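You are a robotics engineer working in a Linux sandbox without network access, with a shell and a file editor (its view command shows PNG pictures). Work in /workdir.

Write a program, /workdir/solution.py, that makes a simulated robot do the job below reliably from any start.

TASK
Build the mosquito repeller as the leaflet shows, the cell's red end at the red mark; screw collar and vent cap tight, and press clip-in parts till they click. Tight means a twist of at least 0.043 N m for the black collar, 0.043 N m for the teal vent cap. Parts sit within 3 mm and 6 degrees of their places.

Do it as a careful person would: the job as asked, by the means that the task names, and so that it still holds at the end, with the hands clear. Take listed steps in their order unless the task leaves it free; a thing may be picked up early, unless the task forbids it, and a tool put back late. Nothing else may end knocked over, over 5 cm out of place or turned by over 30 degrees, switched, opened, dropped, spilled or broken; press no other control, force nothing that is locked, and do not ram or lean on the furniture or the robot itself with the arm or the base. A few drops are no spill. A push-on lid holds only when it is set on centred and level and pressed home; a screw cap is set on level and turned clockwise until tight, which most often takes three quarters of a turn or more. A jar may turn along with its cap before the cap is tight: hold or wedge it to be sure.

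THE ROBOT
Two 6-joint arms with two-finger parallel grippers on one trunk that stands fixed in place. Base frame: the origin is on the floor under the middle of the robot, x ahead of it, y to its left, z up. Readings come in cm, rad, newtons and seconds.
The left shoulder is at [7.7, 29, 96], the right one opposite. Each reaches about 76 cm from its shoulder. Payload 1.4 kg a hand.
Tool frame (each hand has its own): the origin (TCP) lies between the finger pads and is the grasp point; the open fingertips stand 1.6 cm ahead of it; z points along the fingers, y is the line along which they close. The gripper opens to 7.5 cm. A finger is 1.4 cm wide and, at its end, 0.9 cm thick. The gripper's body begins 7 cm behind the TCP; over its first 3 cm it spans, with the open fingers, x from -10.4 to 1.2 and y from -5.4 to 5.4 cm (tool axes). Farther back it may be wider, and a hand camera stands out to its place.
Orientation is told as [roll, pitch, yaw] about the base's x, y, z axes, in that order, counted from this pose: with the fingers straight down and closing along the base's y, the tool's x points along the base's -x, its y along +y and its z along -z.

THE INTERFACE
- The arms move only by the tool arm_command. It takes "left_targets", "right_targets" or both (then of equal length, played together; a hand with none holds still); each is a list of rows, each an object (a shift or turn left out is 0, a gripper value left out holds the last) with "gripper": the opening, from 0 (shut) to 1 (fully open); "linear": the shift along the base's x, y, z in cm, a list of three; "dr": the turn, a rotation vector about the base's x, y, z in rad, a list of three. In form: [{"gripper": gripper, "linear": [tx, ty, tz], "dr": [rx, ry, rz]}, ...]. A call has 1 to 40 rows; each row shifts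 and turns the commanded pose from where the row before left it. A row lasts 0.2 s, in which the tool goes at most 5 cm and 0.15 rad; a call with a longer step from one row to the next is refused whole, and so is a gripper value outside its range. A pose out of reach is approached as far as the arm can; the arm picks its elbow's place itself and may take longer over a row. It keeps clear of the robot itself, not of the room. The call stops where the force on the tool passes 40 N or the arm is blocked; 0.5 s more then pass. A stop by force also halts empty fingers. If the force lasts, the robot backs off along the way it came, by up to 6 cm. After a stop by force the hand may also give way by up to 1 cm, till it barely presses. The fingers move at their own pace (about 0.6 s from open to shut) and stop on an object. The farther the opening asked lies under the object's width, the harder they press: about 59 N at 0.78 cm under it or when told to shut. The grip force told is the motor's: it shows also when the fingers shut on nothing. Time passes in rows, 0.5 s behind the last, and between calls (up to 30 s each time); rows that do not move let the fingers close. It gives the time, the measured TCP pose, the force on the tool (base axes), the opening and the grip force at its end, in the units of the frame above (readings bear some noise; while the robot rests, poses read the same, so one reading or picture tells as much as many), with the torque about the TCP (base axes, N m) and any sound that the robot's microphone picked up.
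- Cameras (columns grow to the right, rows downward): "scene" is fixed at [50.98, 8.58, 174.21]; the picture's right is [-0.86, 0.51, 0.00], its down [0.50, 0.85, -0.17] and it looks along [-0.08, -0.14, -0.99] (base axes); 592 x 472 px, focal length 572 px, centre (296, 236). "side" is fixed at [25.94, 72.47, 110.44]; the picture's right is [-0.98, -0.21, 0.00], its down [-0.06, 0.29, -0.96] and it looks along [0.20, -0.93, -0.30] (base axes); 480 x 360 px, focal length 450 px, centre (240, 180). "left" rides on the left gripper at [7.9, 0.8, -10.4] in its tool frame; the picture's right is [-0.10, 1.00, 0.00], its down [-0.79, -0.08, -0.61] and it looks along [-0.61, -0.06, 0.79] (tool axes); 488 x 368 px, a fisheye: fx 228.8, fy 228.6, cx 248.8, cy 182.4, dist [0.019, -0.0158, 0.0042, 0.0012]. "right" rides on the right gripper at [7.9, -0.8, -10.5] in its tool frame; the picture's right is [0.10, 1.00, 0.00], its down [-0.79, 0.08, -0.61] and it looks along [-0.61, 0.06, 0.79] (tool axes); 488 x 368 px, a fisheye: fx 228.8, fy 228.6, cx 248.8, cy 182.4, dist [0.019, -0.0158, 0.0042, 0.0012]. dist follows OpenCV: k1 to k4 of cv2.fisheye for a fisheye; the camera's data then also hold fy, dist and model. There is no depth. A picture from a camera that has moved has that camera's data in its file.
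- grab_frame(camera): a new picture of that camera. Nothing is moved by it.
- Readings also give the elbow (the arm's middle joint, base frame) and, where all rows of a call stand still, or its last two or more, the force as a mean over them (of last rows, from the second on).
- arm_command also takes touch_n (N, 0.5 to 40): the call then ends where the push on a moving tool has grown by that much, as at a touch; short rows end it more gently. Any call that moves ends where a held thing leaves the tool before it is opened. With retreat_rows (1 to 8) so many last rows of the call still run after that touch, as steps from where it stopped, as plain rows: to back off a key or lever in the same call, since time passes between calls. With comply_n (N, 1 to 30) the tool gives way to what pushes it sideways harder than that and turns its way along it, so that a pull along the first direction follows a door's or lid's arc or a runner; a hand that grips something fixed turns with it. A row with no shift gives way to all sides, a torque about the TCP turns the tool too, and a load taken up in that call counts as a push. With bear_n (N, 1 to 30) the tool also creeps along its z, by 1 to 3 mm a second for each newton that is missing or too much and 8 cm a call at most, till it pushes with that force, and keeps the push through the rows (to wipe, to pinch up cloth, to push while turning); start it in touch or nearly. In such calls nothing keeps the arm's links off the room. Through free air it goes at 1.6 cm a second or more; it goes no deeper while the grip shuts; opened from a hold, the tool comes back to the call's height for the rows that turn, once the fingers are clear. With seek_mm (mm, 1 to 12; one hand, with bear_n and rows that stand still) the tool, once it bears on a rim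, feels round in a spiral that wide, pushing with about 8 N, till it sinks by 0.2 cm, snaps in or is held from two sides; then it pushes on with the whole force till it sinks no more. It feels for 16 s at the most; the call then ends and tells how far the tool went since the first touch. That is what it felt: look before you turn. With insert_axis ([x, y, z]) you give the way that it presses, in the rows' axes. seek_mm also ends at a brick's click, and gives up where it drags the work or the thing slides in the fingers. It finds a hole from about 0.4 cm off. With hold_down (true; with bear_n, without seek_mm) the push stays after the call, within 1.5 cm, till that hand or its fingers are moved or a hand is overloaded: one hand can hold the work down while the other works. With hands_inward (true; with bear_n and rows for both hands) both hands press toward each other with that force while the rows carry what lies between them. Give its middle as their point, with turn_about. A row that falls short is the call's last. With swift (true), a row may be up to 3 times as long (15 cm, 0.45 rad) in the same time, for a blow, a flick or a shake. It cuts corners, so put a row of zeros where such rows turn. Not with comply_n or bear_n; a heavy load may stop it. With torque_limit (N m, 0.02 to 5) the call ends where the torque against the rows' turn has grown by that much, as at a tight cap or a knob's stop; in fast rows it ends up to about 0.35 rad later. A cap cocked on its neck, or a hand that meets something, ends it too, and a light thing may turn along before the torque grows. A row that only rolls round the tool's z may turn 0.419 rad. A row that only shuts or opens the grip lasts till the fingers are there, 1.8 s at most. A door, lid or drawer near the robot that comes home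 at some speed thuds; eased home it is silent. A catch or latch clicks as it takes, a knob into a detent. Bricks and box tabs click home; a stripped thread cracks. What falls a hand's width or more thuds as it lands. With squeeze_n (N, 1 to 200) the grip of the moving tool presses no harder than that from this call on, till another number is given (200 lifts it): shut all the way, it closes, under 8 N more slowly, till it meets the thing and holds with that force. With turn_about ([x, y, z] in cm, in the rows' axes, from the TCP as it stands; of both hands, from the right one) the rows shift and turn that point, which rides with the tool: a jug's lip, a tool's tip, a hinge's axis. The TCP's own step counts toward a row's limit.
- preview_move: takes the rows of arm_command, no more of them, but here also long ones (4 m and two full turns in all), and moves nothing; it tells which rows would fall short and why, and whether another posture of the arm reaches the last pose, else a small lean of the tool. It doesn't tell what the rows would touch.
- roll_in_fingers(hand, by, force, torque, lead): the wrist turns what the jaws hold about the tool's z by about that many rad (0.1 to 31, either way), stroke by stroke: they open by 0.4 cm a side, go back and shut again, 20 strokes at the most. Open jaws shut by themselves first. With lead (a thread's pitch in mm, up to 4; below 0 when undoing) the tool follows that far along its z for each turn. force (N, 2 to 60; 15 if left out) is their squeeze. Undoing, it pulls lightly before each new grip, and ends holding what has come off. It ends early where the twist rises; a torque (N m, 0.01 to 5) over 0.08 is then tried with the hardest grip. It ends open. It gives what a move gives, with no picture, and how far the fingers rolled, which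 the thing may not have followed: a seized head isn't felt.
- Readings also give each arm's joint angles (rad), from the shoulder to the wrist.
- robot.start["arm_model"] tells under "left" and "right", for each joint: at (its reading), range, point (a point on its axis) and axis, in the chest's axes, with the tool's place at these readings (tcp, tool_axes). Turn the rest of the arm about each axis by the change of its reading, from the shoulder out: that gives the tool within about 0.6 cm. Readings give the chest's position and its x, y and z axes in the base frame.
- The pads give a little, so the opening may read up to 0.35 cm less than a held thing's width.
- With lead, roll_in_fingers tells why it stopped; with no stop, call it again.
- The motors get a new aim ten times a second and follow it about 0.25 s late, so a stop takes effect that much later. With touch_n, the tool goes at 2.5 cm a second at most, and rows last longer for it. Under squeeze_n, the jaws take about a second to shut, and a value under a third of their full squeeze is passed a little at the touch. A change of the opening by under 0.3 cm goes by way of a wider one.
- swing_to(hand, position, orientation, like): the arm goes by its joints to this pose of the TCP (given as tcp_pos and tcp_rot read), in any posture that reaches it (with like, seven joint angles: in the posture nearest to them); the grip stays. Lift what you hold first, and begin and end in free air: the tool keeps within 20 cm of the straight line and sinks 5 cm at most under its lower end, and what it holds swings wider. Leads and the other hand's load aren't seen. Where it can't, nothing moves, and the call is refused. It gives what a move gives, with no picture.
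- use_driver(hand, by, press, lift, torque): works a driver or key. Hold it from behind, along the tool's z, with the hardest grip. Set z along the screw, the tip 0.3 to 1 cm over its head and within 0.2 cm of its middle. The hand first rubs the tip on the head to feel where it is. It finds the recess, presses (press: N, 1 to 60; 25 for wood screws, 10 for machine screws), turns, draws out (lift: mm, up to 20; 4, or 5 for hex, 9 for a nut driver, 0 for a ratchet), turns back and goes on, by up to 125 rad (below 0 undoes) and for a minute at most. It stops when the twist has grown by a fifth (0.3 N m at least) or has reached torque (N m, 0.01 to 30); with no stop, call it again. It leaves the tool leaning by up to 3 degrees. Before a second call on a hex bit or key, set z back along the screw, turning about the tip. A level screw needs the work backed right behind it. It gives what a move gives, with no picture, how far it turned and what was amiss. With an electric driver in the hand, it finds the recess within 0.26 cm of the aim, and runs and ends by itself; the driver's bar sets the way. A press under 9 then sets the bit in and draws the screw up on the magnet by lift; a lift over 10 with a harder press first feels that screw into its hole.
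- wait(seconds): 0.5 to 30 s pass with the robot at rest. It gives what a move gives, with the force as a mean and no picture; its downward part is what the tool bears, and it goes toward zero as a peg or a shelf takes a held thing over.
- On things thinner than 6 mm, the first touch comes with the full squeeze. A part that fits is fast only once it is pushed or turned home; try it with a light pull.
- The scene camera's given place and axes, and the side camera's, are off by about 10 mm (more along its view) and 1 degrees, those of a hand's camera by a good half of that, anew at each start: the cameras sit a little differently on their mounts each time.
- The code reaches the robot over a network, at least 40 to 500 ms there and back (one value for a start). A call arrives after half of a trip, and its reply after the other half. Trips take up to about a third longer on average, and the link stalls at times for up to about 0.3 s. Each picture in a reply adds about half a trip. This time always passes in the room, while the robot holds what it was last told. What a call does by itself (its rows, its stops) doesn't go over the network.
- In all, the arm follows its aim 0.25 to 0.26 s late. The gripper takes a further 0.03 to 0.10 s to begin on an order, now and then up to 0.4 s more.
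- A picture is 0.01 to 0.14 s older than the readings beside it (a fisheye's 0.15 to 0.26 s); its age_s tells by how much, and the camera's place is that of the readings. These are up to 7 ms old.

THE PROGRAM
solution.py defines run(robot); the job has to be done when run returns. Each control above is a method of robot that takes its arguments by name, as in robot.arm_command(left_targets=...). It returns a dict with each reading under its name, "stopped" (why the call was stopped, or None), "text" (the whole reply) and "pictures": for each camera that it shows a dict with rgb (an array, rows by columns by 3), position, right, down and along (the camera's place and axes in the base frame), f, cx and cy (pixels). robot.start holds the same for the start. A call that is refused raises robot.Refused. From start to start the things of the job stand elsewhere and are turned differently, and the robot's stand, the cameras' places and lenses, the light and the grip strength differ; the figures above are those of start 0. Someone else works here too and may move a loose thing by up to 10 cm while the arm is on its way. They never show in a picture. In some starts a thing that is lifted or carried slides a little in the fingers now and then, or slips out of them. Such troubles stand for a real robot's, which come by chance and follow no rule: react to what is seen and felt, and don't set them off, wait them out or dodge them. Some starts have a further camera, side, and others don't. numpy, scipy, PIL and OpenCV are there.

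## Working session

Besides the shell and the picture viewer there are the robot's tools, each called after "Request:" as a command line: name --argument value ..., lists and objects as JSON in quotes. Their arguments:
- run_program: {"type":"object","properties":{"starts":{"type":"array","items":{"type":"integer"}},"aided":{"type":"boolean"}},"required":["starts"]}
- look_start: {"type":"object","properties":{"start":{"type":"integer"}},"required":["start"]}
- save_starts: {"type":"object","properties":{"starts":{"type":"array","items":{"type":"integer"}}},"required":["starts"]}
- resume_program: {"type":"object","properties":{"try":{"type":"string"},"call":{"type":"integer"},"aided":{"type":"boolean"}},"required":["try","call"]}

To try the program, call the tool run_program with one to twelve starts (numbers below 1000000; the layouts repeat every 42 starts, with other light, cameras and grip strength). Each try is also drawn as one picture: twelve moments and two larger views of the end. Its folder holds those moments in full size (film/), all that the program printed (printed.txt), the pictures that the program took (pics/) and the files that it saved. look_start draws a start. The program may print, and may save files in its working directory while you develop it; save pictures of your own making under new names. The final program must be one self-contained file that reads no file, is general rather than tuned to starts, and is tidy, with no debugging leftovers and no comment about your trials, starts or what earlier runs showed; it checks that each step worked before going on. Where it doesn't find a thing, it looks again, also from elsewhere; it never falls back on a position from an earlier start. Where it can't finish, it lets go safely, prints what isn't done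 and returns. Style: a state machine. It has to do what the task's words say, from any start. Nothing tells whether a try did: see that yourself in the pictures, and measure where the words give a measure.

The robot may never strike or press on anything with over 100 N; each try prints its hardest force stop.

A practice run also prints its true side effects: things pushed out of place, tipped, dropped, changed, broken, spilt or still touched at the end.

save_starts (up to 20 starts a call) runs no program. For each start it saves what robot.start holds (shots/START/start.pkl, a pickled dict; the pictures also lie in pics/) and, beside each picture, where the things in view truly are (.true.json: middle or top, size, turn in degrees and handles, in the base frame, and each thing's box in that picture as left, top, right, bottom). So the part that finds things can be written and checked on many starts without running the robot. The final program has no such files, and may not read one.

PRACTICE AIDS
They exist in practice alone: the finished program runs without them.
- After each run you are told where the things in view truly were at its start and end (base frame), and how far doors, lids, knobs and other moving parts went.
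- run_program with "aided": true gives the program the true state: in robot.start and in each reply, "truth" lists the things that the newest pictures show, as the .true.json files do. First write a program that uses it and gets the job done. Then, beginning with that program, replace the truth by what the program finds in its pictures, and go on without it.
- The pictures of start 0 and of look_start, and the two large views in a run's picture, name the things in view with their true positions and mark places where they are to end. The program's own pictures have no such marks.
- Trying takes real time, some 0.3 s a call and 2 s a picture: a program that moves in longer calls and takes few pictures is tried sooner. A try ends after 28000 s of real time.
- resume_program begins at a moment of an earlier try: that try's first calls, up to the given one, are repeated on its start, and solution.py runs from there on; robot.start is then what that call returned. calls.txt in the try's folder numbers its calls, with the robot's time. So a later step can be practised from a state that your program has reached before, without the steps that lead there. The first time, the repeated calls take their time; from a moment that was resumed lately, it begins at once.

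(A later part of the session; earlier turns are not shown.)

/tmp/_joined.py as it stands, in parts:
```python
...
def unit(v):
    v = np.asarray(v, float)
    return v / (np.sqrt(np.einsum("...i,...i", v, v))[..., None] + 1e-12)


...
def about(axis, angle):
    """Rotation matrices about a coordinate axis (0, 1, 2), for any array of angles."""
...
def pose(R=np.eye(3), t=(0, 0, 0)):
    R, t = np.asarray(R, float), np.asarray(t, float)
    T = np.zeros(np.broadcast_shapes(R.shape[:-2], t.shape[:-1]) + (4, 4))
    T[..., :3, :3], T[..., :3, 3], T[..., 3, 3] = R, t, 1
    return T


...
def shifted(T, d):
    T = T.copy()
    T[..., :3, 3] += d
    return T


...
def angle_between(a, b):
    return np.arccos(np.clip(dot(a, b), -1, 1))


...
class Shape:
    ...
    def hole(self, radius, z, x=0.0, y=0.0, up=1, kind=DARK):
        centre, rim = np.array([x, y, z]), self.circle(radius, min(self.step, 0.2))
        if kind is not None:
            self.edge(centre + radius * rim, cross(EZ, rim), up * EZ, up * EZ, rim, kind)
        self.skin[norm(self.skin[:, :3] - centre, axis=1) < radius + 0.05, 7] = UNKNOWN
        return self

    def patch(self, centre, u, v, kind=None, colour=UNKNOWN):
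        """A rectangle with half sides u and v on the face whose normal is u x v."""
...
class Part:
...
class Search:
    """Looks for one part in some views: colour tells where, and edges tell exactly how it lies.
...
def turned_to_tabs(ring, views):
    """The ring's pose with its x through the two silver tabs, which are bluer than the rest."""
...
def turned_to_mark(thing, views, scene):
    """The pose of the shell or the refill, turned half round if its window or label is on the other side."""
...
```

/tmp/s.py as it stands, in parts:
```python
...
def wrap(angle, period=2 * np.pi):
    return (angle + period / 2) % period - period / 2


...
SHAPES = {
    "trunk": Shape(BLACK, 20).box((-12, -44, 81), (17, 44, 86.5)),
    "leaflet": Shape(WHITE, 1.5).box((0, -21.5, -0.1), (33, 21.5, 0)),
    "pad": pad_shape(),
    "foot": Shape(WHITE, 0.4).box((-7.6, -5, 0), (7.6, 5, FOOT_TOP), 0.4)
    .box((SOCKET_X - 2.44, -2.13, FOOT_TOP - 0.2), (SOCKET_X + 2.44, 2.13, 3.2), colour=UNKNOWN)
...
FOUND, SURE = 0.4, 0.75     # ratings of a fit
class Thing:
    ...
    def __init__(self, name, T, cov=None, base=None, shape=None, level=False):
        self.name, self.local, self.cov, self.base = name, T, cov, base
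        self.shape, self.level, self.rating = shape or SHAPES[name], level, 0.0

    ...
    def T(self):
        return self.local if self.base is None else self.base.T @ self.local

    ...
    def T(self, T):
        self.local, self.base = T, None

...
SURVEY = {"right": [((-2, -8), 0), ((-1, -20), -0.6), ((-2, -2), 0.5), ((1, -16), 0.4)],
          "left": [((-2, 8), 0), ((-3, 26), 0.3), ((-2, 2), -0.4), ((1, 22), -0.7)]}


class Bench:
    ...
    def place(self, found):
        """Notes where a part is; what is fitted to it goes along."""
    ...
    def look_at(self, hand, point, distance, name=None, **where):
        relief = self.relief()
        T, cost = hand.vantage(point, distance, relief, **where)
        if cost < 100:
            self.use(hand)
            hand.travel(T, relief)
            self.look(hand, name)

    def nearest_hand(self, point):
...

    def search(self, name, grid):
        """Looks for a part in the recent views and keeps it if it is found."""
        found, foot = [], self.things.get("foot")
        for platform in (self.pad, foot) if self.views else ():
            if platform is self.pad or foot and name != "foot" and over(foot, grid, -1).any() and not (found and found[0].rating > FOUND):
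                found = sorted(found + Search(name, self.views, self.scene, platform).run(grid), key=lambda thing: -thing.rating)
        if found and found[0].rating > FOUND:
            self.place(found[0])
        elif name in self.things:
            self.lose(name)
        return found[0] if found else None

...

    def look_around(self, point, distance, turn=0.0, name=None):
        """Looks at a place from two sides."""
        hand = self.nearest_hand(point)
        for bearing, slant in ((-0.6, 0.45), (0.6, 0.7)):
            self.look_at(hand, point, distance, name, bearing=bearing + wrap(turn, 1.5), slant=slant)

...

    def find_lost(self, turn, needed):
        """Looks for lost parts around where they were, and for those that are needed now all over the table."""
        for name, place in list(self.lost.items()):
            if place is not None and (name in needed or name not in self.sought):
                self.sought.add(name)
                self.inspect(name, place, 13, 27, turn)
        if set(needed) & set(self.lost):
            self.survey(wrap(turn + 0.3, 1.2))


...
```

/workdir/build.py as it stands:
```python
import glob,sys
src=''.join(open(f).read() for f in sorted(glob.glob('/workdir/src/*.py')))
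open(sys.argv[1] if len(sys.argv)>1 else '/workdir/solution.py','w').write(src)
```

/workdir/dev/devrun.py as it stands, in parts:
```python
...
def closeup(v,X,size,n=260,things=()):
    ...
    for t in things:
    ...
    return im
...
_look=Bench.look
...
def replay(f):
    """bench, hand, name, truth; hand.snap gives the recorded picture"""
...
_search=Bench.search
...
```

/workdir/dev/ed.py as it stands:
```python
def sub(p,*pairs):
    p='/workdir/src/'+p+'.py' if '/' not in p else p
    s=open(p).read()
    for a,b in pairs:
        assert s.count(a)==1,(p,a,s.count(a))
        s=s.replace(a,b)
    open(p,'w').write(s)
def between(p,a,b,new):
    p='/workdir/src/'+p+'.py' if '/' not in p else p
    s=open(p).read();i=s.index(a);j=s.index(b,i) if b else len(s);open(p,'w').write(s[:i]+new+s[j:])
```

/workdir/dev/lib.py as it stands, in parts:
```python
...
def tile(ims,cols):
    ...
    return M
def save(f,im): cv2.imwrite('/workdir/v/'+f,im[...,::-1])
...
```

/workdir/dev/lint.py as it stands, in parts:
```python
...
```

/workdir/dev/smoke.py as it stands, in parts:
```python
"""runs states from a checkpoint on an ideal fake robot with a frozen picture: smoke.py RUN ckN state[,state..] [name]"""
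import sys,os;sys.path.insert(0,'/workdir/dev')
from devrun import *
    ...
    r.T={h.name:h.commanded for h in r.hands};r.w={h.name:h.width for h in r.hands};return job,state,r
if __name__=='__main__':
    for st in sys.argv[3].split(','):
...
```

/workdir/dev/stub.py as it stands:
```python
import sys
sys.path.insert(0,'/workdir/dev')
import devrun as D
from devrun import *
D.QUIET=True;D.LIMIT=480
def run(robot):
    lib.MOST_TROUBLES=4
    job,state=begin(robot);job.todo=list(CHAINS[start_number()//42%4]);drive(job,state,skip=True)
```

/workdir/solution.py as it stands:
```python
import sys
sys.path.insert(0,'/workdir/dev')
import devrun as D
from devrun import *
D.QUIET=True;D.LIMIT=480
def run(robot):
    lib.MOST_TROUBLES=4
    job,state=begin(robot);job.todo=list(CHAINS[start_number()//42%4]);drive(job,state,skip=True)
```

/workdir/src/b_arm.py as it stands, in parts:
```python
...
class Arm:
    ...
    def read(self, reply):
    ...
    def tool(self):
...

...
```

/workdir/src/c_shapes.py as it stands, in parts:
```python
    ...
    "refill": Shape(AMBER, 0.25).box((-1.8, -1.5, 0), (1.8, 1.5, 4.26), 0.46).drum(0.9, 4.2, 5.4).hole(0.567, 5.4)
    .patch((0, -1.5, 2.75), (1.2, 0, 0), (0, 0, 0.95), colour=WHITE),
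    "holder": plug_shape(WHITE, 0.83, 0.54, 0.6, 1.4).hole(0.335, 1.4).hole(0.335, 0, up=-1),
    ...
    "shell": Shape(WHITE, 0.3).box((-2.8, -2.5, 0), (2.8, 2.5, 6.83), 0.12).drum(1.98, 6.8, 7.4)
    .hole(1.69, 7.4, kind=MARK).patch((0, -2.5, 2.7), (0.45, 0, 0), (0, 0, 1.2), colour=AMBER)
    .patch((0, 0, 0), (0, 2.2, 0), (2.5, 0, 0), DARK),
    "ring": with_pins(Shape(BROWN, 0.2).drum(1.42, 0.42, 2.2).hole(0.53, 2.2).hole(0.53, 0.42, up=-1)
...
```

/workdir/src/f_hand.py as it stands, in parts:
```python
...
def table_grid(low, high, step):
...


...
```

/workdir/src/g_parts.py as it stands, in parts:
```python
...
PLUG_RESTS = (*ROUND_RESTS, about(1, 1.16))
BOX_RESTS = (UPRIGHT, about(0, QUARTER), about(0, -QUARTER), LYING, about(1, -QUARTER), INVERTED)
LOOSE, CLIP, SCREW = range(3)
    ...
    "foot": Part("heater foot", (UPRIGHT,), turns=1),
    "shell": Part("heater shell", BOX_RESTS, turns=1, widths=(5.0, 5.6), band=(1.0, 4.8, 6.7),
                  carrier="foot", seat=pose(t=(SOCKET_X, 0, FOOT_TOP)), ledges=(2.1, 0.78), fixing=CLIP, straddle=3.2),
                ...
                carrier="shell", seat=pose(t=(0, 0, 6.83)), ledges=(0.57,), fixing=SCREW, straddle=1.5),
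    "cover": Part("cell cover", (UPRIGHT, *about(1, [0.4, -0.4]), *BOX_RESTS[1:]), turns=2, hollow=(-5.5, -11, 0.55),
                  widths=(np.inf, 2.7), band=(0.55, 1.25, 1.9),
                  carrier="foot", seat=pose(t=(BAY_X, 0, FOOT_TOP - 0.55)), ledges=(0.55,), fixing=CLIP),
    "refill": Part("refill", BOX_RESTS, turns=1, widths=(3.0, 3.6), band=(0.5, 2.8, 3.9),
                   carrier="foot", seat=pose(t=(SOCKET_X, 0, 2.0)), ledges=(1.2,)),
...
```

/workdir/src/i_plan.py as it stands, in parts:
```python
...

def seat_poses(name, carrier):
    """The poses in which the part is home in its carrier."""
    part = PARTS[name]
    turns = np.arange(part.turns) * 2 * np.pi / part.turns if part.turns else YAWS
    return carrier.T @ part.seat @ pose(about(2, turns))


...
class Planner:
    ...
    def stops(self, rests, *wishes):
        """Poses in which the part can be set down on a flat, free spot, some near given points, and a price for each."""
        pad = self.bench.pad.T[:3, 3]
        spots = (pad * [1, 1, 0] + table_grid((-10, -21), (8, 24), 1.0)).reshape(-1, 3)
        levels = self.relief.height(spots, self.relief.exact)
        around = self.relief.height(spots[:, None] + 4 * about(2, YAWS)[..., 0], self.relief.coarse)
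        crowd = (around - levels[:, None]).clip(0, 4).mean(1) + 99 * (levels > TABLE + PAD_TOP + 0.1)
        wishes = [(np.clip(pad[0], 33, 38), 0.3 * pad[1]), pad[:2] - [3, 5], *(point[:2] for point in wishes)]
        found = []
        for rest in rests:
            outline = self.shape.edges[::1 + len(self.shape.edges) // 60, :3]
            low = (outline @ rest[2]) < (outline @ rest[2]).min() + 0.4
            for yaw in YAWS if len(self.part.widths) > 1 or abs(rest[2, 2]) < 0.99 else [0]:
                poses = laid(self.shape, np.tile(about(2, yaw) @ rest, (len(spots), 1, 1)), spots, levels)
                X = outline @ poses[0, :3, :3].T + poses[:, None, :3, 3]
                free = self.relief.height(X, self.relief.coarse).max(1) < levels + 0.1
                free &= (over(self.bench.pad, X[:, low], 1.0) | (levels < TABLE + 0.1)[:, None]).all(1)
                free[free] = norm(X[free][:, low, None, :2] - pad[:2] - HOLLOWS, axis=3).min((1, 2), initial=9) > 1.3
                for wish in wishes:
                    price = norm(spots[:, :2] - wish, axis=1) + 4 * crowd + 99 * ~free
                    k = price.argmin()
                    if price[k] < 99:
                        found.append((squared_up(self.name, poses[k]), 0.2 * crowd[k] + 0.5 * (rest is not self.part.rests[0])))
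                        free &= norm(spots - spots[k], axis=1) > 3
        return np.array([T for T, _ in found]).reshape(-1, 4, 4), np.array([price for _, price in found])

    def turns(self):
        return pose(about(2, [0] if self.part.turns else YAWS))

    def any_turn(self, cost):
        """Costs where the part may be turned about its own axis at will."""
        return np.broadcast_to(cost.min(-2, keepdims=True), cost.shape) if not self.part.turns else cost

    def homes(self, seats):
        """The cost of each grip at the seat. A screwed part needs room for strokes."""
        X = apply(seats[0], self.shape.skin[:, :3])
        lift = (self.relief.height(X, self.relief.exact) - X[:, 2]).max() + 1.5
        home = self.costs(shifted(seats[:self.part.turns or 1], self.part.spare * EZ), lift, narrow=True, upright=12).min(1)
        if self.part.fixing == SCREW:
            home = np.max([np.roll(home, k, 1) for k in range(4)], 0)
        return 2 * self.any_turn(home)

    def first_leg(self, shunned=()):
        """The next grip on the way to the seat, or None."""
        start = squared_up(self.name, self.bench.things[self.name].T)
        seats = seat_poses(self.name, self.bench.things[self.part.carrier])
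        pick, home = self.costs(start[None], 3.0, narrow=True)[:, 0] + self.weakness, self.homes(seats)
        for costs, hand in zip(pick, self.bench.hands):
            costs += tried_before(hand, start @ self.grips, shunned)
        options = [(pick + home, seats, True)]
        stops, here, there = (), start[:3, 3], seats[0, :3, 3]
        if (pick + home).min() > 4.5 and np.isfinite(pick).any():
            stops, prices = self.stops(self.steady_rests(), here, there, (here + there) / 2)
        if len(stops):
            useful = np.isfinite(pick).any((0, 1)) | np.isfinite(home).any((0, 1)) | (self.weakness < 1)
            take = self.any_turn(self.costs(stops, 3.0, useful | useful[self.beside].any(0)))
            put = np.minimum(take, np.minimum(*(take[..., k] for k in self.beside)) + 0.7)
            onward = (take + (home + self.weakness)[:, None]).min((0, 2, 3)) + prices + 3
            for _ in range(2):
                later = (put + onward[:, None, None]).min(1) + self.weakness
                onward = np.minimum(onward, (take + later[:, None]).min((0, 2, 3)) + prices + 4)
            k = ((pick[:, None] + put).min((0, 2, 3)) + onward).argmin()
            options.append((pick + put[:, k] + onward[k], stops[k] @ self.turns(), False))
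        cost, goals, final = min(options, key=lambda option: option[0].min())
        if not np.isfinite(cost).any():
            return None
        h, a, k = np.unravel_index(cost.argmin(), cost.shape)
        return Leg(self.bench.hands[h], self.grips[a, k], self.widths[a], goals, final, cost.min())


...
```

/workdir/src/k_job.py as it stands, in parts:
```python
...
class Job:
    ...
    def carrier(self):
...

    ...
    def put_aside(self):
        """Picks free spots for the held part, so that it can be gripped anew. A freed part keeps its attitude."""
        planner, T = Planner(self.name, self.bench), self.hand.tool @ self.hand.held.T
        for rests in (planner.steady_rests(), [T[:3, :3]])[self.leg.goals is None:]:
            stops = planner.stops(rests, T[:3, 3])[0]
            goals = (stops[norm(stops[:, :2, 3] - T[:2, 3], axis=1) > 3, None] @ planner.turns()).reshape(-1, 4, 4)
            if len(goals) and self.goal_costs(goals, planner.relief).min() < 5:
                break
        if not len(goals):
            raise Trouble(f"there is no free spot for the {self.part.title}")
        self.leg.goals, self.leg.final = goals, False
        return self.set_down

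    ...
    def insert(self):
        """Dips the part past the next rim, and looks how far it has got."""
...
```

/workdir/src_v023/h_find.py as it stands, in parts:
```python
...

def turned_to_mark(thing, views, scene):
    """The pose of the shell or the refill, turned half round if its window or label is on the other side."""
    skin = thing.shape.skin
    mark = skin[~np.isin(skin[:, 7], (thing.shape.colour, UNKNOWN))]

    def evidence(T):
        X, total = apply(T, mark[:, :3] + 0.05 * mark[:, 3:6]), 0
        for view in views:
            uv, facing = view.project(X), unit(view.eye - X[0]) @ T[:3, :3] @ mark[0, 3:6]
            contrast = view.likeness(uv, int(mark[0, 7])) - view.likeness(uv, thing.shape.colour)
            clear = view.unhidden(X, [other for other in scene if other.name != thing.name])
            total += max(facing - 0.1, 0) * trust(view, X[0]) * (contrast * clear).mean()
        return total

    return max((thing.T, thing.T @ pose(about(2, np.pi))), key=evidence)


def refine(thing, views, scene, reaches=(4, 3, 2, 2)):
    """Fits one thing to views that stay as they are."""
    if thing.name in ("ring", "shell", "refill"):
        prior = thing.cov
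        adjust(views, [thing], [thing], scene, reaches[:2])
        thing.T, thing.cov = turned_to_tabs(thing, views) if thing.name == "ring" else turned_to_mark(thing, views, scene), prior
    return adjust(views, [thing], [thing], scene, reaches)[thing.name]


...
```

```bash
cd /workdir && export OMP_NUM_THREADS=1 && cat > dev/t37.py <<'EOF'
"""t37.py name RUN:K1,K2 ... : replays looks, searches, close-ups"""
import sys;sys.path.insert(0,'/workdir/dev')
from devrun import *
import devrun as D
def views_of(run,ks):
    vs=[]
    for k in ks:
        fs=glob.glob(f'/workdir/runs/{run}/K*.pkl');f=min(fs,key=lambda f:abs(int(f[-8:-4])-int(k)))
        b,h,name,tr=replay(f);v=D._look(b,h,None);vs.append(v)
    b.views=vs;return b,tr
if __name__=='__main__':
    ims=[];n=sys.argv[1]
    for a in sys.argv[2:]:
        run,ks=a.split(':');b,tr=views_of(run,ks.split(','))
        p=np.array(tr[n]['centre'])-tr['pad']['centre']+b.pad.middle
        t=D._search(b,n,table_grid(p[:2]-2,p[:2]+2,.3));print(a,t.rating,np.degrees(np.arctan2(t.T[1,0],t.T[0,0])),np.degrees(np.arccos(t.T[2,2])),tr[n]['yaw'],tr[n]['tilt'])
        for v in b.views:
            ims+=[closeup(v,t.middle,t.shape.radius+.7,220),closeup(v,t.middle,t.shape.radius+.7,220,[t])]
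    save('a.png',tile(ims,4))
EOF
python3 dev/t37.py refill 025_start103:30,33 025_start145:30,33 025_start89:60,63
```

```text
025_start103:30,33 0.7705728434818919 -45.33292804778885 0.021839797014569385 135.0 0
025_start145:30,33 0.7263926826030584 -45.61965457453692 0.06610064552772973 135.0 0
025_start89:60,63 0.8415817319224805 -23.115491731518855 0.03266979498201497 157.0 0
```

View /workdir/v/a.png

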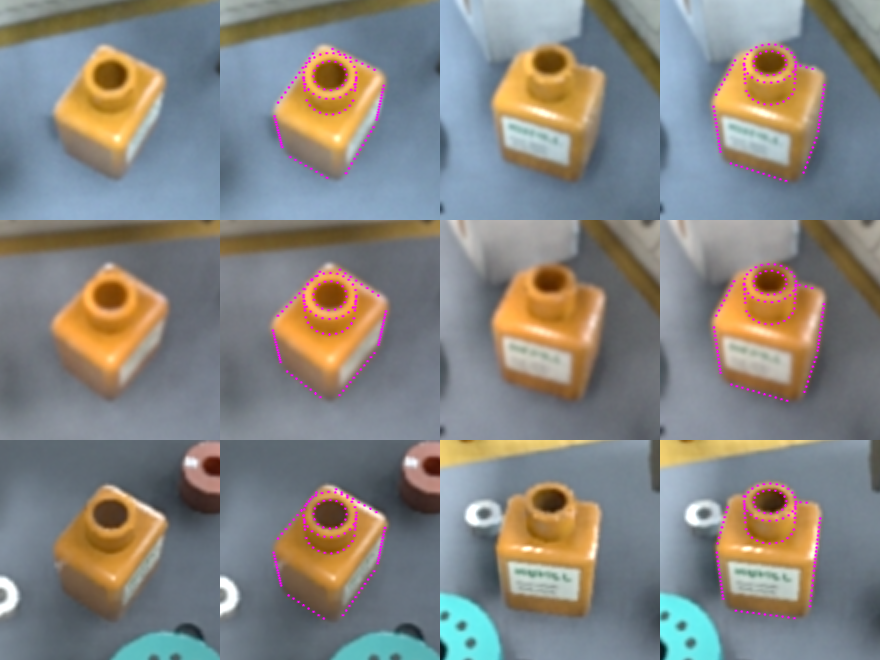

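```bash
cd /workdir && export OMP_NUM_THREADS=1 && cat > dev/t38.py <<'EOF'
from t37 import *
ims=[]
n=sys.argv[1]
for run in sorted(glob.glob('/workdir/runs/02[35]_*')):
    fs=sorted(glob.glob(run+'/K*.pkl'))[:8]
    out={}
    for f in fs:
        b,h,name,tr=replay(f)
        if n not in tr or 'pad' not in tr or tr[n]['tilt']>5: continue
        p=np.array(tr[n]['centre'])-tr['pad']['centre']+b.pad.middle
        eye=(h.tool@h.mount)[:3,3];y=about(2,np.radians(tr[n]['yaw']))[:,1];fc=unit(eye-p)@y
        s=int(np.sign(fc))
        if abs(fc)>.25 and abs(fc)/norm(eye-p)>out.get(s,(0,))[0]: out[s]=(abs(fc)/norm(eye-p),f,p)
    for s,(fc,f,p) in out.items():
        b,h,name,tr=replay(f);v=D._look(b,h,None)
        im=closeup(v,p,SHAPES[n].radius+.5,130);cv2.putText(im,f'{run.split("start")[1]} {"+y" if s>0 else "-y"}',(3,14),0,.5,(255,255,0),1);ims.append((s,im))
ims.sort(key=lambda x:x[0]);save('a.png',tile([i for _,i in ims],8))
EOF
cd dev && python3 t38.py refill
```

```text
(no output)
```

View /workdir/v/a.png

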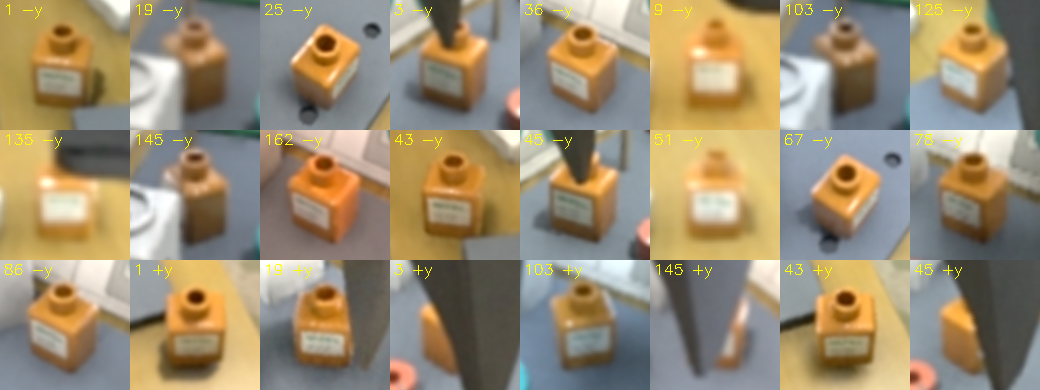

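```bash
cd /workdir && export OMP_NUM_THREADS=1 && cat > dev/t39.py <<'EOF'
from t37 import *
ims=[]
n=sys.argv[1]
for run in sys.argv[2:]:
    for f in sorted(glob.glob('/workdir/runs/'+run+'/K*.pkl'))[:8]:
        b,h,name,tr=replay(f)
        if n not in tr or 'pad' not in tr: continue
        p=np.array(tr[n]['centre'])-tr['pad']['centre']+b.pad.middle
        v=D._look(b,h,None);d=unit(v.eye-p)@about(2,np.radians(tr[n]['yaw']))
        im=closeup(v,p,SHAPES[n].radius+.5,130);cv2.putText(im,'x%.1f y%.1f'%tuple(d[:2]),(3,14),0,.45,(255,255,0),1);ims.append(im)
save('a.png',tile(ims,8))
EOF
cd dev && python3 t39.py refill 023_start1 023_start19 025_start103; cd ..; cp v/a.png v/b.png; cd dev; python3 t39.py shell 023_start1 023_start19 025_start103 023_start3 023_start9 023_start36;  python3 - <<'EOF'
import cv2
a=cv2.imread('/workdir/v/b.png');b=cv2.imread('/workdir/v/a.png');cv2.imwrite('/workdir/v/a.png',cv2.vconcat([a,b]))
EOF
```

```text
/workdir/dev/devrun.py:31: RuntimeWarning: invalid value encountered in divide
  im=(255*np.clip(im/np.percentile(im,99.5),0,1)**.8).astype(np.uint8)
/workdir/dev/devrun.py:31: RuntimeWarning: invalid value encountered in cast
  im=(255*np.clip(im/np.percentile(im,99.5),0,1)**.8).astype(np.uint8)
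```

View /workdir/v/a.png

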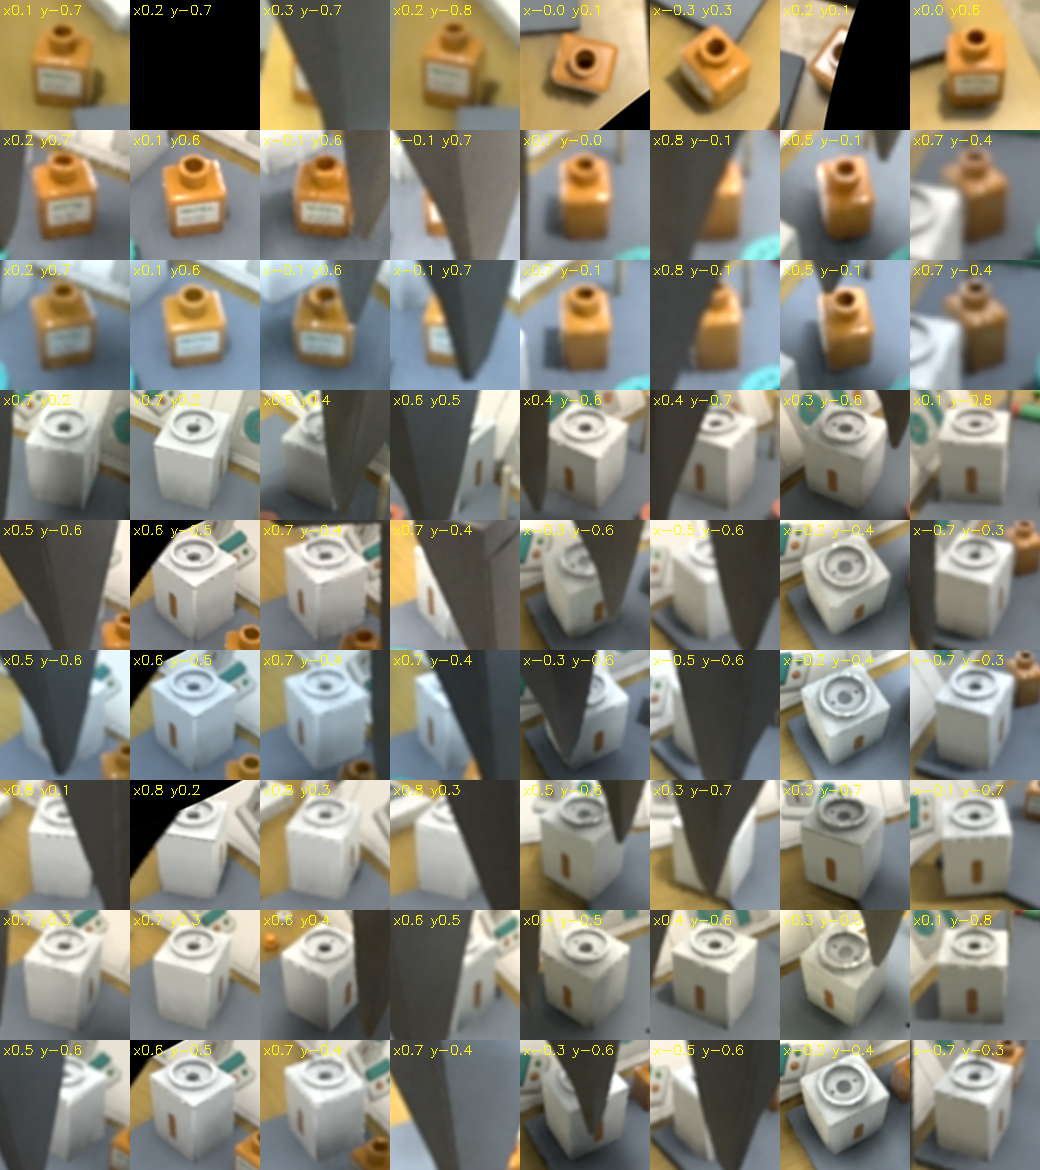

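```bash
cd /workdir && export OMP_NUM_THREADS=1 && cd dev && python3 - <<'EOF'
from ed import *
sub('c_shapes',
("""    .patch((0, -1.5, 2.75), (1.2, 0, 0), (0, 0, 0.95), colour=WHITE),""",
"""    .patch((0, -1.5, 2.3), (1.2, 0, 0), (0, 0, 0.8), colour=WHITE).patch((0, 1.5, 2.3), (-1.2, 0, 0), (0, 0, 0.8), colour=WHITE),"""),
("""    .hole(1.69, 7.4, kind=MARK).patch((0, -2.5, 2.7), (0.45, 0, 0), (0, 0, 1.2), colour=AMBER)
    .patch((0, 0, 0), (0, 2.2, 0), (2.5, 0, 0), DARK),""",
"""    .patch((0, -2.5, 2.7), (0.45, 0, 0), (0, 0, 1.2), colour=AMBER).patch((0, 2.5, 2.7), (-0.45, 0, 0), (0, 0, 1.2), colour=AMBER)
    .hole(1.69, 7.4, kind=MARK).patch((0, 0, 0), (0, 2.2, 0), (2.5, 0, 0), DARK),"""))
sub('g_parts',
("BOX_RESTS = (UPRIGHT, about(0, QUARTER), about(0, -QUARTER), LYING, about(1, -QUARTER), INVERTED)","BOX_RESTS = (*ROUND_RESTS, about(0, QUARTER))"),
('Part("heater shell", BOX_RESTS, turns=1','Part("heater shell", BOX_RESTS, turns=2'),
('Part("refill", BOX_RESTS, turns=1','Part("refill", BOX_RESTS, turns=2'),
("(UPRIGHT, *about(1, [0.4, -0.4]), *BOX_RESTS[1:])","(*ROUND_RESTS, about(1, 0.45))"))
between('h_find','def turned_to_mark','def refine','')
sub('h_find',
('''    if thing.name in ("ring", "shell", "refill"):''','''    if thing.name == "ring":'''),
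('''turned_to_tabs(thing, views) if thing.name == "ring" else turned_to_mark(thing, views, scene), prior''','''turned_to_tabs(thing, views), prior'''))
sub('i_plan',
('''def seat_poses(name, carrier):
    """The poses in which the part is home in its carrier."""
    part = PARTS[name]
    turns = np.arange(part.turns) * 2 * np.pi / part.turns if part.turns else YAWS
    return carrier.T @ part.seat @ pose(about(2, turns))
''','''def like_turns(name):
    """The turns about its own axis that leave a part as it was."""
    return pose(about(2, YAWS[::len(YAWS) // PARTS[name].turns] if PARTS[name].turns else YAWS))


def seat_poses(name, carrier):
    return carrier.T @ PARTS[name].seat @ like_turns(name)
'''),
("for yaw in YAWS if len(self.part.widths) > 1 or abs(rest[2, 2]) < 0.99 else [0]:","for yaw in YAWS if abs(rest[2, 2]) < 0.99 else YAWS[:8] if self.part.turns else [0]:"),
('''    def turns(self):
        return pose(about(2, [0] if self.part.turns else YAWS))

''',''),
('''        """Costs where the part may be turned about its own axis at will."""
        return np.broadcast_to(cost.min(-2, keepdims=True), cost.shape) if not self.part.turns else cost
''','''        """Costs where the part may be given any of its like turns."""
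        if self.part.turns:
            return np.minimum(cost, np.roll(cost, len(self.widths) // 2, -2))
        return np.broadcast_to(cost.min(-2, keepdims=True), cost.shape)
'''),
("shifted(seats[:self.part.turns or 1], self.part.spare * EZ), lift, narrow=True, upright=12).min(1)","shifted(seats[:1], self.part.spare * EZ), lift, narrow=True, upright=12)[:, 0]"),
("stops[k] @ self.turns()","stops[k] @ like_turns(self.name)"))
sub('k_job',("@ planner.turns())","@ like_turns(self.name))"))
EOF
cd ..; python3 dev/t37.py refill 025_start103:30,33 025_start145:30,33 025_start89:60,63 025_start89:29,32 023_start1:15,18; grep -n "" runs/023_start3/log.txt | sed -n '/#1[01][0-9][0-9]/p' | cut -c1-140 | head -30
```

```text
025_start103:30,33 0.7373224081814862 134.63109403926336 0.019441940273430675 135.0 0
025_start145:30,33 0.80874234263692 134.32822862262194 0.0553337259404379 135.0 0
025_start89:60,63 0.940610083883274 156.7762514025431 0.040620878868773615 157.0 0
025_start89:29,32 0.6800097607553268 178.28335678719924 89.9748502045509 -1.0 90
023_start1:15,18 0.7845747360233544 162.43822237014882 0.041908785943311634 -18.0 0
106:INSERT #1003 [0.8 -0.2 7.1] r1.2/0.6 5.80 -1.89 z2.4-5.1 t67 y149
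107:INSERT #1014 [0.8 -0.2 7.5] r1.1/0.5 5.80 -1.89 z2.3-4.9 t67 y149
109:INSERT #1031 [0.8 -0.4 7.7] r1.1/0.6 5.74 -1.76 z2.3-5.0 t67 y150
110:INSERT #1041 [0.9 0.3 7.1] r1.1/0.6 5.71 -1.85 z2.3-4.9 t67 y151
112:INSERT #1059 [0.1 -0.2 7.8] r1.1/0.5 5.83 -1.79 z2.3-4.9 t67 y151
113:INSERT #1068 [1.1 -0.7 7.3] r1.1/0.5 5.74 -1.76 z2.3-4.9 t67 y151
116:RECOVER #1075
117:PUT_ASIDE #1077
118:PICK #1091 button left stop tilt=26 6.46 t=2300
120:PICK #1119 button left final tilt=0 1.37 t=2366
121:INSERT #1152 [0.5 -0.1 7.2] r1.0/0.6 5.61 -1.82 z2.2-4.3 t88 y-178
122:INSERT #1166 [1.6 0.0 8.4] r1.0/0.2 5.39 -1.54 z2.4-4.5 t89 y-178
124:INSERT #1185 [0.7 -0.6 8.1] r1.0/0.5 5.58 -1.60 z2.3-4.9 t88 y-177
125:INSERT #1197 [1.1 0.3 7.8] r1.0/0.7 5.55 -1.70 z2.4-5.0 t88 y-177
```

View /workdir/v/a.png

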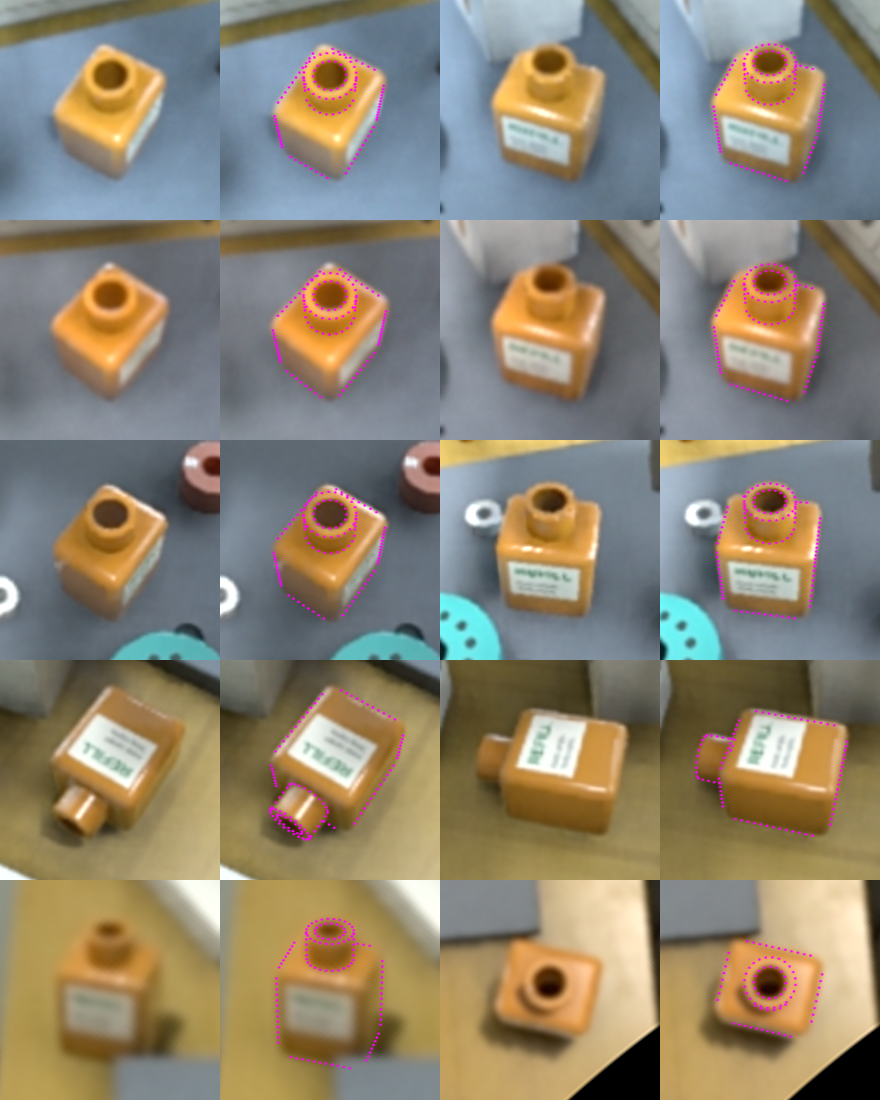

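```bash
cd /workdir && export OMP_NUM_THREADS=1 && sed -i 's/(0, -1.5, 2.3), (1.2, 0, 0), (0, 0, 0.8)/(0, -1.5, 2.75), (1.2, 0, 0), (0, 0, 0.95)/; s/(0, 1.5, 2.3), (-1.2, 0, 0), (0, 0, 0.8)/(0, 1.5, 2.75), (-1.2, 0, 0), (0, 0, 0.95)/' src/c_shapes.py && cat > dev/t40.py <<'EOF'
"""all inspect searches of small parts in old runs: candidates vs truth"""
from t37 import *
import re
rows=[]
for run in sys.argv[1:]:
    log=open(f'/workdir/runs/{run}/log.txt').read()
    ks=sorted(int(f[-8:-4]) for f in glob.glob(f'/workdir/runs/{run}/K*.pkl'))
    for m in re.finditer(r'PICK #(\d+) (\w+)',log):
        k,n=int(m[1]),m[2];two=[x for x in ks if x<=k][-2:]
        b,tr=views_of(run,two)
        if n not in tr: continue
        ref='foot' if 'foot' in tr and 'foot' in b.things else 'pad'
        if ref not in tr: continue
        p=np.array(tr[n]['centre'])-tr[ref]['centre']+b.things[ref].middle
        cands=[]
        _run=Search.run
        def run_(s,g):
            r=_run(s,g);cands.extend(r);return r
        Search.run=run_
        t=D._search(b,n,table_grid(p[:2]-2,p[:2]+2,.3));Search.run=_run
        if not t: print(run,k,n,'none');continue
        cands.sort(key=lambda t:-t.rating);tilt=lambda t:np.degrees(np.arccos(np.clip(t.T[2,2],-1,1)))
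        other=next((c for c in cands if angle_between(c.T[:3,2],t.T[:3,2])>.3 and not(n=='wick' and angle_between(c.T[:3,2],-t.T[:3,2])<.3)),None)
        bad=abs(tilt(t)-tr[n]['tilt'])>10
        if bad or t.rating<.8 or other and other.rating>t.rating-.2:
            print(run,k,n,'BAD' if bad else 'ok ','true t%d z%.1f'%(tr[n]['tilt'],tr[n]['foot_top_z'][0]-75),'best %.2f t%.0f'%(t.rating,tilt(t)),other and 'other %.2f t%.0f'%(other.rating,tilt(other)),two,flush=True)
EOF
cd dev; (timeout 560 python3 t40.py 023_start3 023_start19 023_start25 > /tmp/o1 2>&1 &  timeout 560 python3 t40.py 023_start9 023_start1 023_start36 > /tmp/o2 2>&1; wait); cat /tmp/o1 /tmp/o2
```

```text
023_start3 114 cell ok  true t90 z1.1 best 0.78 t90 other 0.38 t90 [111, 114]
023_start3 560 lens BAD true t41 z1.8 best 0.50 t18 other 0.33 t74 [557, 560]
Traceback (most recent call last):
  File "/workdir/dev/t40.py", line 10, in <module>
    b,tr=views_of(run,two)
         ~~~~~~~~^^^^^^^^^
  File "/workdir/dev/t37.py", line 9, in views_of
    b,h,name,tr=replay(f);v=D._look(b,h,None);vs.append(v)
                            ~~~~~~~^^^^^^^^^^
  File "/tmp/_joined.py", line 1714, in look
    hand.check_grip(view, self.scene)
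    ~~~~~~~~~~~~~~~^^^^^^^^^^^^^^^^^^
  File "/tmp/_joined.py", line 1022, in check_grip
    self.held = fit(self.taken, self.touch)
                                ^^^^^^^^^^
AttributeError: 'Hand' object has no attribute 'touch'. Did you mean: 'touched'?
023_start9 155 cover ok  true t0 z1.4 best 0.81 t0 other 0.64 t26 [152, 155]
023_start9 302 button ok  true t180 z0.0 best 0.72 t180 other 0.50 t90 [299, 302]
023_start9 324 button ok  true t180 z0.0 best 0.77 t180 other 0.47 t90 [321, 324]
023_start9 344 button ok  true t180 z0.0 best 0.73 t180 other 0.59 t90 [341, 344]
023_start9 373 button ok  true t180 z1.4 best 0.71 t180 other 0.57 t90 [370, 373]
023_start9 405 button ok  true t63 z0.9 best 0.71 t66 other 0.59 t0 [402, 405]
023_start9 908 wick ok  true t90 z2.3 best 0.63 t90 None [905, 908]
023_start9 1054 shell ok  true t0 z1.4 best 0.75 t0 other 0.15 t177 [1051, 1054]
023_start9 1184 ring ok  true t33 z-0.7 best 0.46 t40 other 0.42 t90 [1181, 1184]
Traceback (most recent call last):
  File "/workdir/dev/t40.py", line 10, in <module>
    b,tr=views_of(run,two)
         ~~~~~~~~^^^^^^^^^
  File "/workdir/dev/t37.py", line 9, in views_of
    b,h,name,tr=replay(f);v=D._look(b,h,None);vs.append(v)
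                            ~~~~~~~^^^^^^^^^^
  File "/tmp/_joined.py", line 1714, in look
    hand.check_grip(view, self.scene)
    ~~~~~~~~~~~~~~~^^^^^^^^^^^^^^^^^^
  File "/tmp/_joined.py", line 1022, in check_grip
    self.held = fit(self.taken, self.touch)
                                ^^^^^^^^^^
AttributeError: 'Hand' object has no attribute 'touch'. Did you mean: 'touched'?
```

```bash
cd /workdir && export OMP_NUM_THREADS=1 && cd dev && python3 - <<'EOF'
from ed import *
between('j_bench','    def look_around','    def find_lost','''    def look_around(self, point, distance, turn=0.0, name=None, sides=SIDES[0]):
        """Looks at a place from two sides."""
        hand = self.nearest_hand(point)
        for bearing, slant in sides:
            self.look_at(hand, point, distance, name, bearing=bearing + wrap(turn, 1.5), slant=slant)

    def inspect(self, name, point, reach, distance, turn=0.0):
        """Searches a place for a part with fresh views, and goes closer and further round while its pose is in doubt."""
        self.views = []
        for sides in SIDES:
            self.look_around(point, distance, turn, sides=sides)
            found = self.search(name, table_grid(point[:2] - reach, point[:2] + reach, 0.3))
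            if not found or found.rating < 0.1 or found.rating > SURE and found.lead > 0.2:
                break
            point, reach, distance = found.middle, 2, 14 + found.shape.radius

''')
sub('j_bench',
('''          "left": [((-2, 8), 0), ((-3, 26), 0.3), ((-2, 2), -0.4), ((1, 22), -0.7)]}
''','''          "left": [((-2, 8), 0), ((-3, 26), 0.3), ((-2, 2), -0.4), ((1, 22), -0.7)]}
SIDES = (((-0.6, 0.45), (0.6, 0.7)), ((1.3, 0.45), (-1.3, 0.8)), ((0, 0.9), (0, 0.2)))      # bearing and slant of views
'''),
('''        if found and found[0].rating > FOUND:
            self.place(found[0])
''','''        if found and found[0].rating > FOUND:
            rivals = [thing.rating for thing in found if name != "wick" and thing.T[:3, 2] @ found[0].T[:3, 2] < 0.95]
            found[0].lead = found[0].rating - max(rivals, default=0)
            self.place(found[0])
'''))
sub('d_vision',("self.shape, self.level, self.rating = shape or SHAPES[name], level, 0.0","self.shape, self.level = shape or SHAPES[name], level\n        self.rating = self.lead = 0.0       # how well it fits the pictures, and by how much better than in another attitude"))
EOF
cd ..; python3 build.py /tmp/s.py && python3 dev/lint.py /tmp/s.py; cat dev/smoke.py | head -40; ls runs/025_start89/ck*
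```

```text
undefined set()
once []
attrs {'grab_frame', 'arm_command', 'setter', 'as_matrix', 'as_rotvec', 'integers', 'from_euler', 'as_euler', 'permutation', 'from_rotvec', 'default_rng', 'from_matrix', 'Refused', 'swing_to', 'wait'}
stored once []
"""runs states from a checkpoint on an ideal fake robot with a frozen picture: smoke.py RUN ckN state[,state..] [name]"""
import sys,os;sys.path.insert(0,'/workdir/dev')
from devrun import *
import devrun as D
class Ideal:
    Refused=KeyboardInterrupt
    def __init__(s,pic): s.pic=pic;s.start={};s.say=''
    def rep(s):
        r={'stopped':None,'text':s.say,'clock':0}
        for h in s.hands:
            T=s.T[h.name];u=h.chain.solve(T)[0];rd=np.zeros(7);rd[Chain.REAL]=u*h.chain.sign+Chain.ZERO
            r.update({h.name+'_joint angles':rd,h.name+'_tcp_pos':T[:3,3],h.name+'_tcp_rot':Rotation.from_matrix(T[:3,:3]@DOWN).as_euler('xyz'),h.name+'_gripper_width':s.w[h.name],h.name+'_ft_torque':[0,0,.2]})
        return r
    def arm_command(s,**a):
        for h in s.hands:
            for row in a.get(h.name+'_targets',[]):
                s.T[h.name]=nudged(s.T[h.name],np.r_[row['linear'],row['dr']])
                if 'gripper' in row: s.w[h.name]=row['gripper']*7.5 or s.job.leg.width-.05
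        return s.rep()
    def wait(s,**a): return s.rep()
    swing_to=wait
    def grab_frame(s,camera): return {**s.rep(),'pictures':{camera:s.pic}}
def load(run,n):
    os.makedirs('/tmp/smoke',exist_ok=True);os.chdir('/tmp/smoke');d=f'/workdir/runs/{run}/'
    k=max(f for f in glob.glob(d+'K*.pkl') if int(f[-8:-4])<=n);D.ROB=None;pic=unpack(Up(open(k,'rb')).load()[3])
    r=Ideal(pic);job,state=begin(r,d+f'ck{n:04d}.pkl');D.LOG=sys.stdout;r.job=job;r.hands=job.bench.hands
    r.T={h.name:h.commanded for h in r.hands};r.w={h.name:h.width for h in r.hands};return job,state,r
if __name__=='__main__':
    for st in sys.argv[3].split(','):
        job,state,r=load(sys.argv[1],int(sys.argv[2]))
        if len(sys.argv)>4: exec(sys.argv[4])
        n=[0]
        def until(j,s): n[0]+=1;return n[0]>int(os.environ.get('N',4))
        drive(job,getattr(job,st),until)
runs/025_start89/ck0000.pkl
runs/025_start89/ck0026.pkl
runs/025_start89/ck0032.pkl
runs/025_start89/ck0046.pkl
runs/025_start89/ck0055.pkl
runs/025_start89/ck0063.pkl
runs/025_start89/ck0073.pkl
runs/025_start89/ck0077.pkl
runs/025_start89/ck0089.pkl
runs/025_start89/ck0093.pkl
runs/025_start89/ck0098.pkl
runs/025_start89/ck0101.pkl
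```

```bash
cd /workdir && export OMP_NUM_THREADS=1 && N=1 python3 dev/smoke.py 025_start89 32 plan,locate 2>&1 | cut -c1-150 | tail; N=1 python3 dev/smoke.py 025_start89 101 check 2>&1 | cut -c1-150| tail -8;  N=0 python3 dev/smoke.py 025_start103 33 plan "job.todo=['refill']" 2>&1 | cut -c1-150| tail -8; for p in shell cover; do N=0 python3 dev/smoke.py 025_start103 33 plan "job.todo=['$p']" 2>&1 | cut -c1-150| tail -2; done; N=2 python3 dev/smoke.py 025_start89 101 grip_again "job.todo=['refill']" 2>&1 | cut -c1-150| tail -8
```

```text
PLAN #32
PICK #32 refill left stop tilt=20 6.90
LOCATE #32
  #35 look l NOLOC [0.0 0.0 0.0 0.0 0.0 0.0]
  #38 look l  [-0.8 0.1 -4.7 0.1 0.5 0.1]
  search refill 0.86 [0.4 0.2 0.0] tilt 90/90 yaw 179/-1.0
PLAN #38
CHECK #101
  #103 look l NOLOC [2.2 -0.3 4.4 -0.1 -0.6 -0.1] refill -0.09 [-11.1 11.1 -0.0 0.0 -0.0 -0.8]
  seen refill 1 0.15 rise -1.11 -3.62 0.04 z2.0-7.4 t0 y-180
  #107 look l NOLOC [0.0 0.0 0.0 0.0 0.0 0.0] refill -0.31 [14.5 -7.1 0.0 0.0 0.0 -5.7]
  #110 look l NOLOC [0.0 0.0 0.0 0.0 0.0 0.0] refill -0.47 [9.8 0.9 0.0 0.0 -0.0 0.5]
the refill is not home yet
LOCATE #110
PLAN #33
PLAN #33
PLAN #33
GRIP_AGAIN #101
  #104 look l NOLOC [0.0 0.0 0.0 0.0 0.0 0.0] refill 0.04 [-12.6 9.3 -0.0 0.0 0.0 -1.9]
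  #107 look l  [0.8 -0.9 -3.8 -0.2 -0.2 -0.0] refill 0.99 [0.1 0.5 -0.0 0.1 0.1 0.5]
SCREW #113 [0.0 0.0 -0.0] r1.3/0.0 err [0.2 0.6 -0.1] t0 -3.62 0.04 z2.0-7.4 t0 y-180
STROKE #113
```

```bash
cd /workdir && export OMP_NUM_THREADS=1 && for p in refill shell cover ring; do N=1 python3 dev/smoke.py 025_start103 33 plan "job.todo=['$p']" 2>&1 | cut -c1-150| tail -1; done; cp dev/stub.py solution.py
```

```text
PICK #33 refill left final tilt=20 3.45
PICK #33 shell left final tilt=0 0.67
PICK #33 cover right final tilt=0 1.87
PICK #33 ring right stop tilt=10 12.06
```

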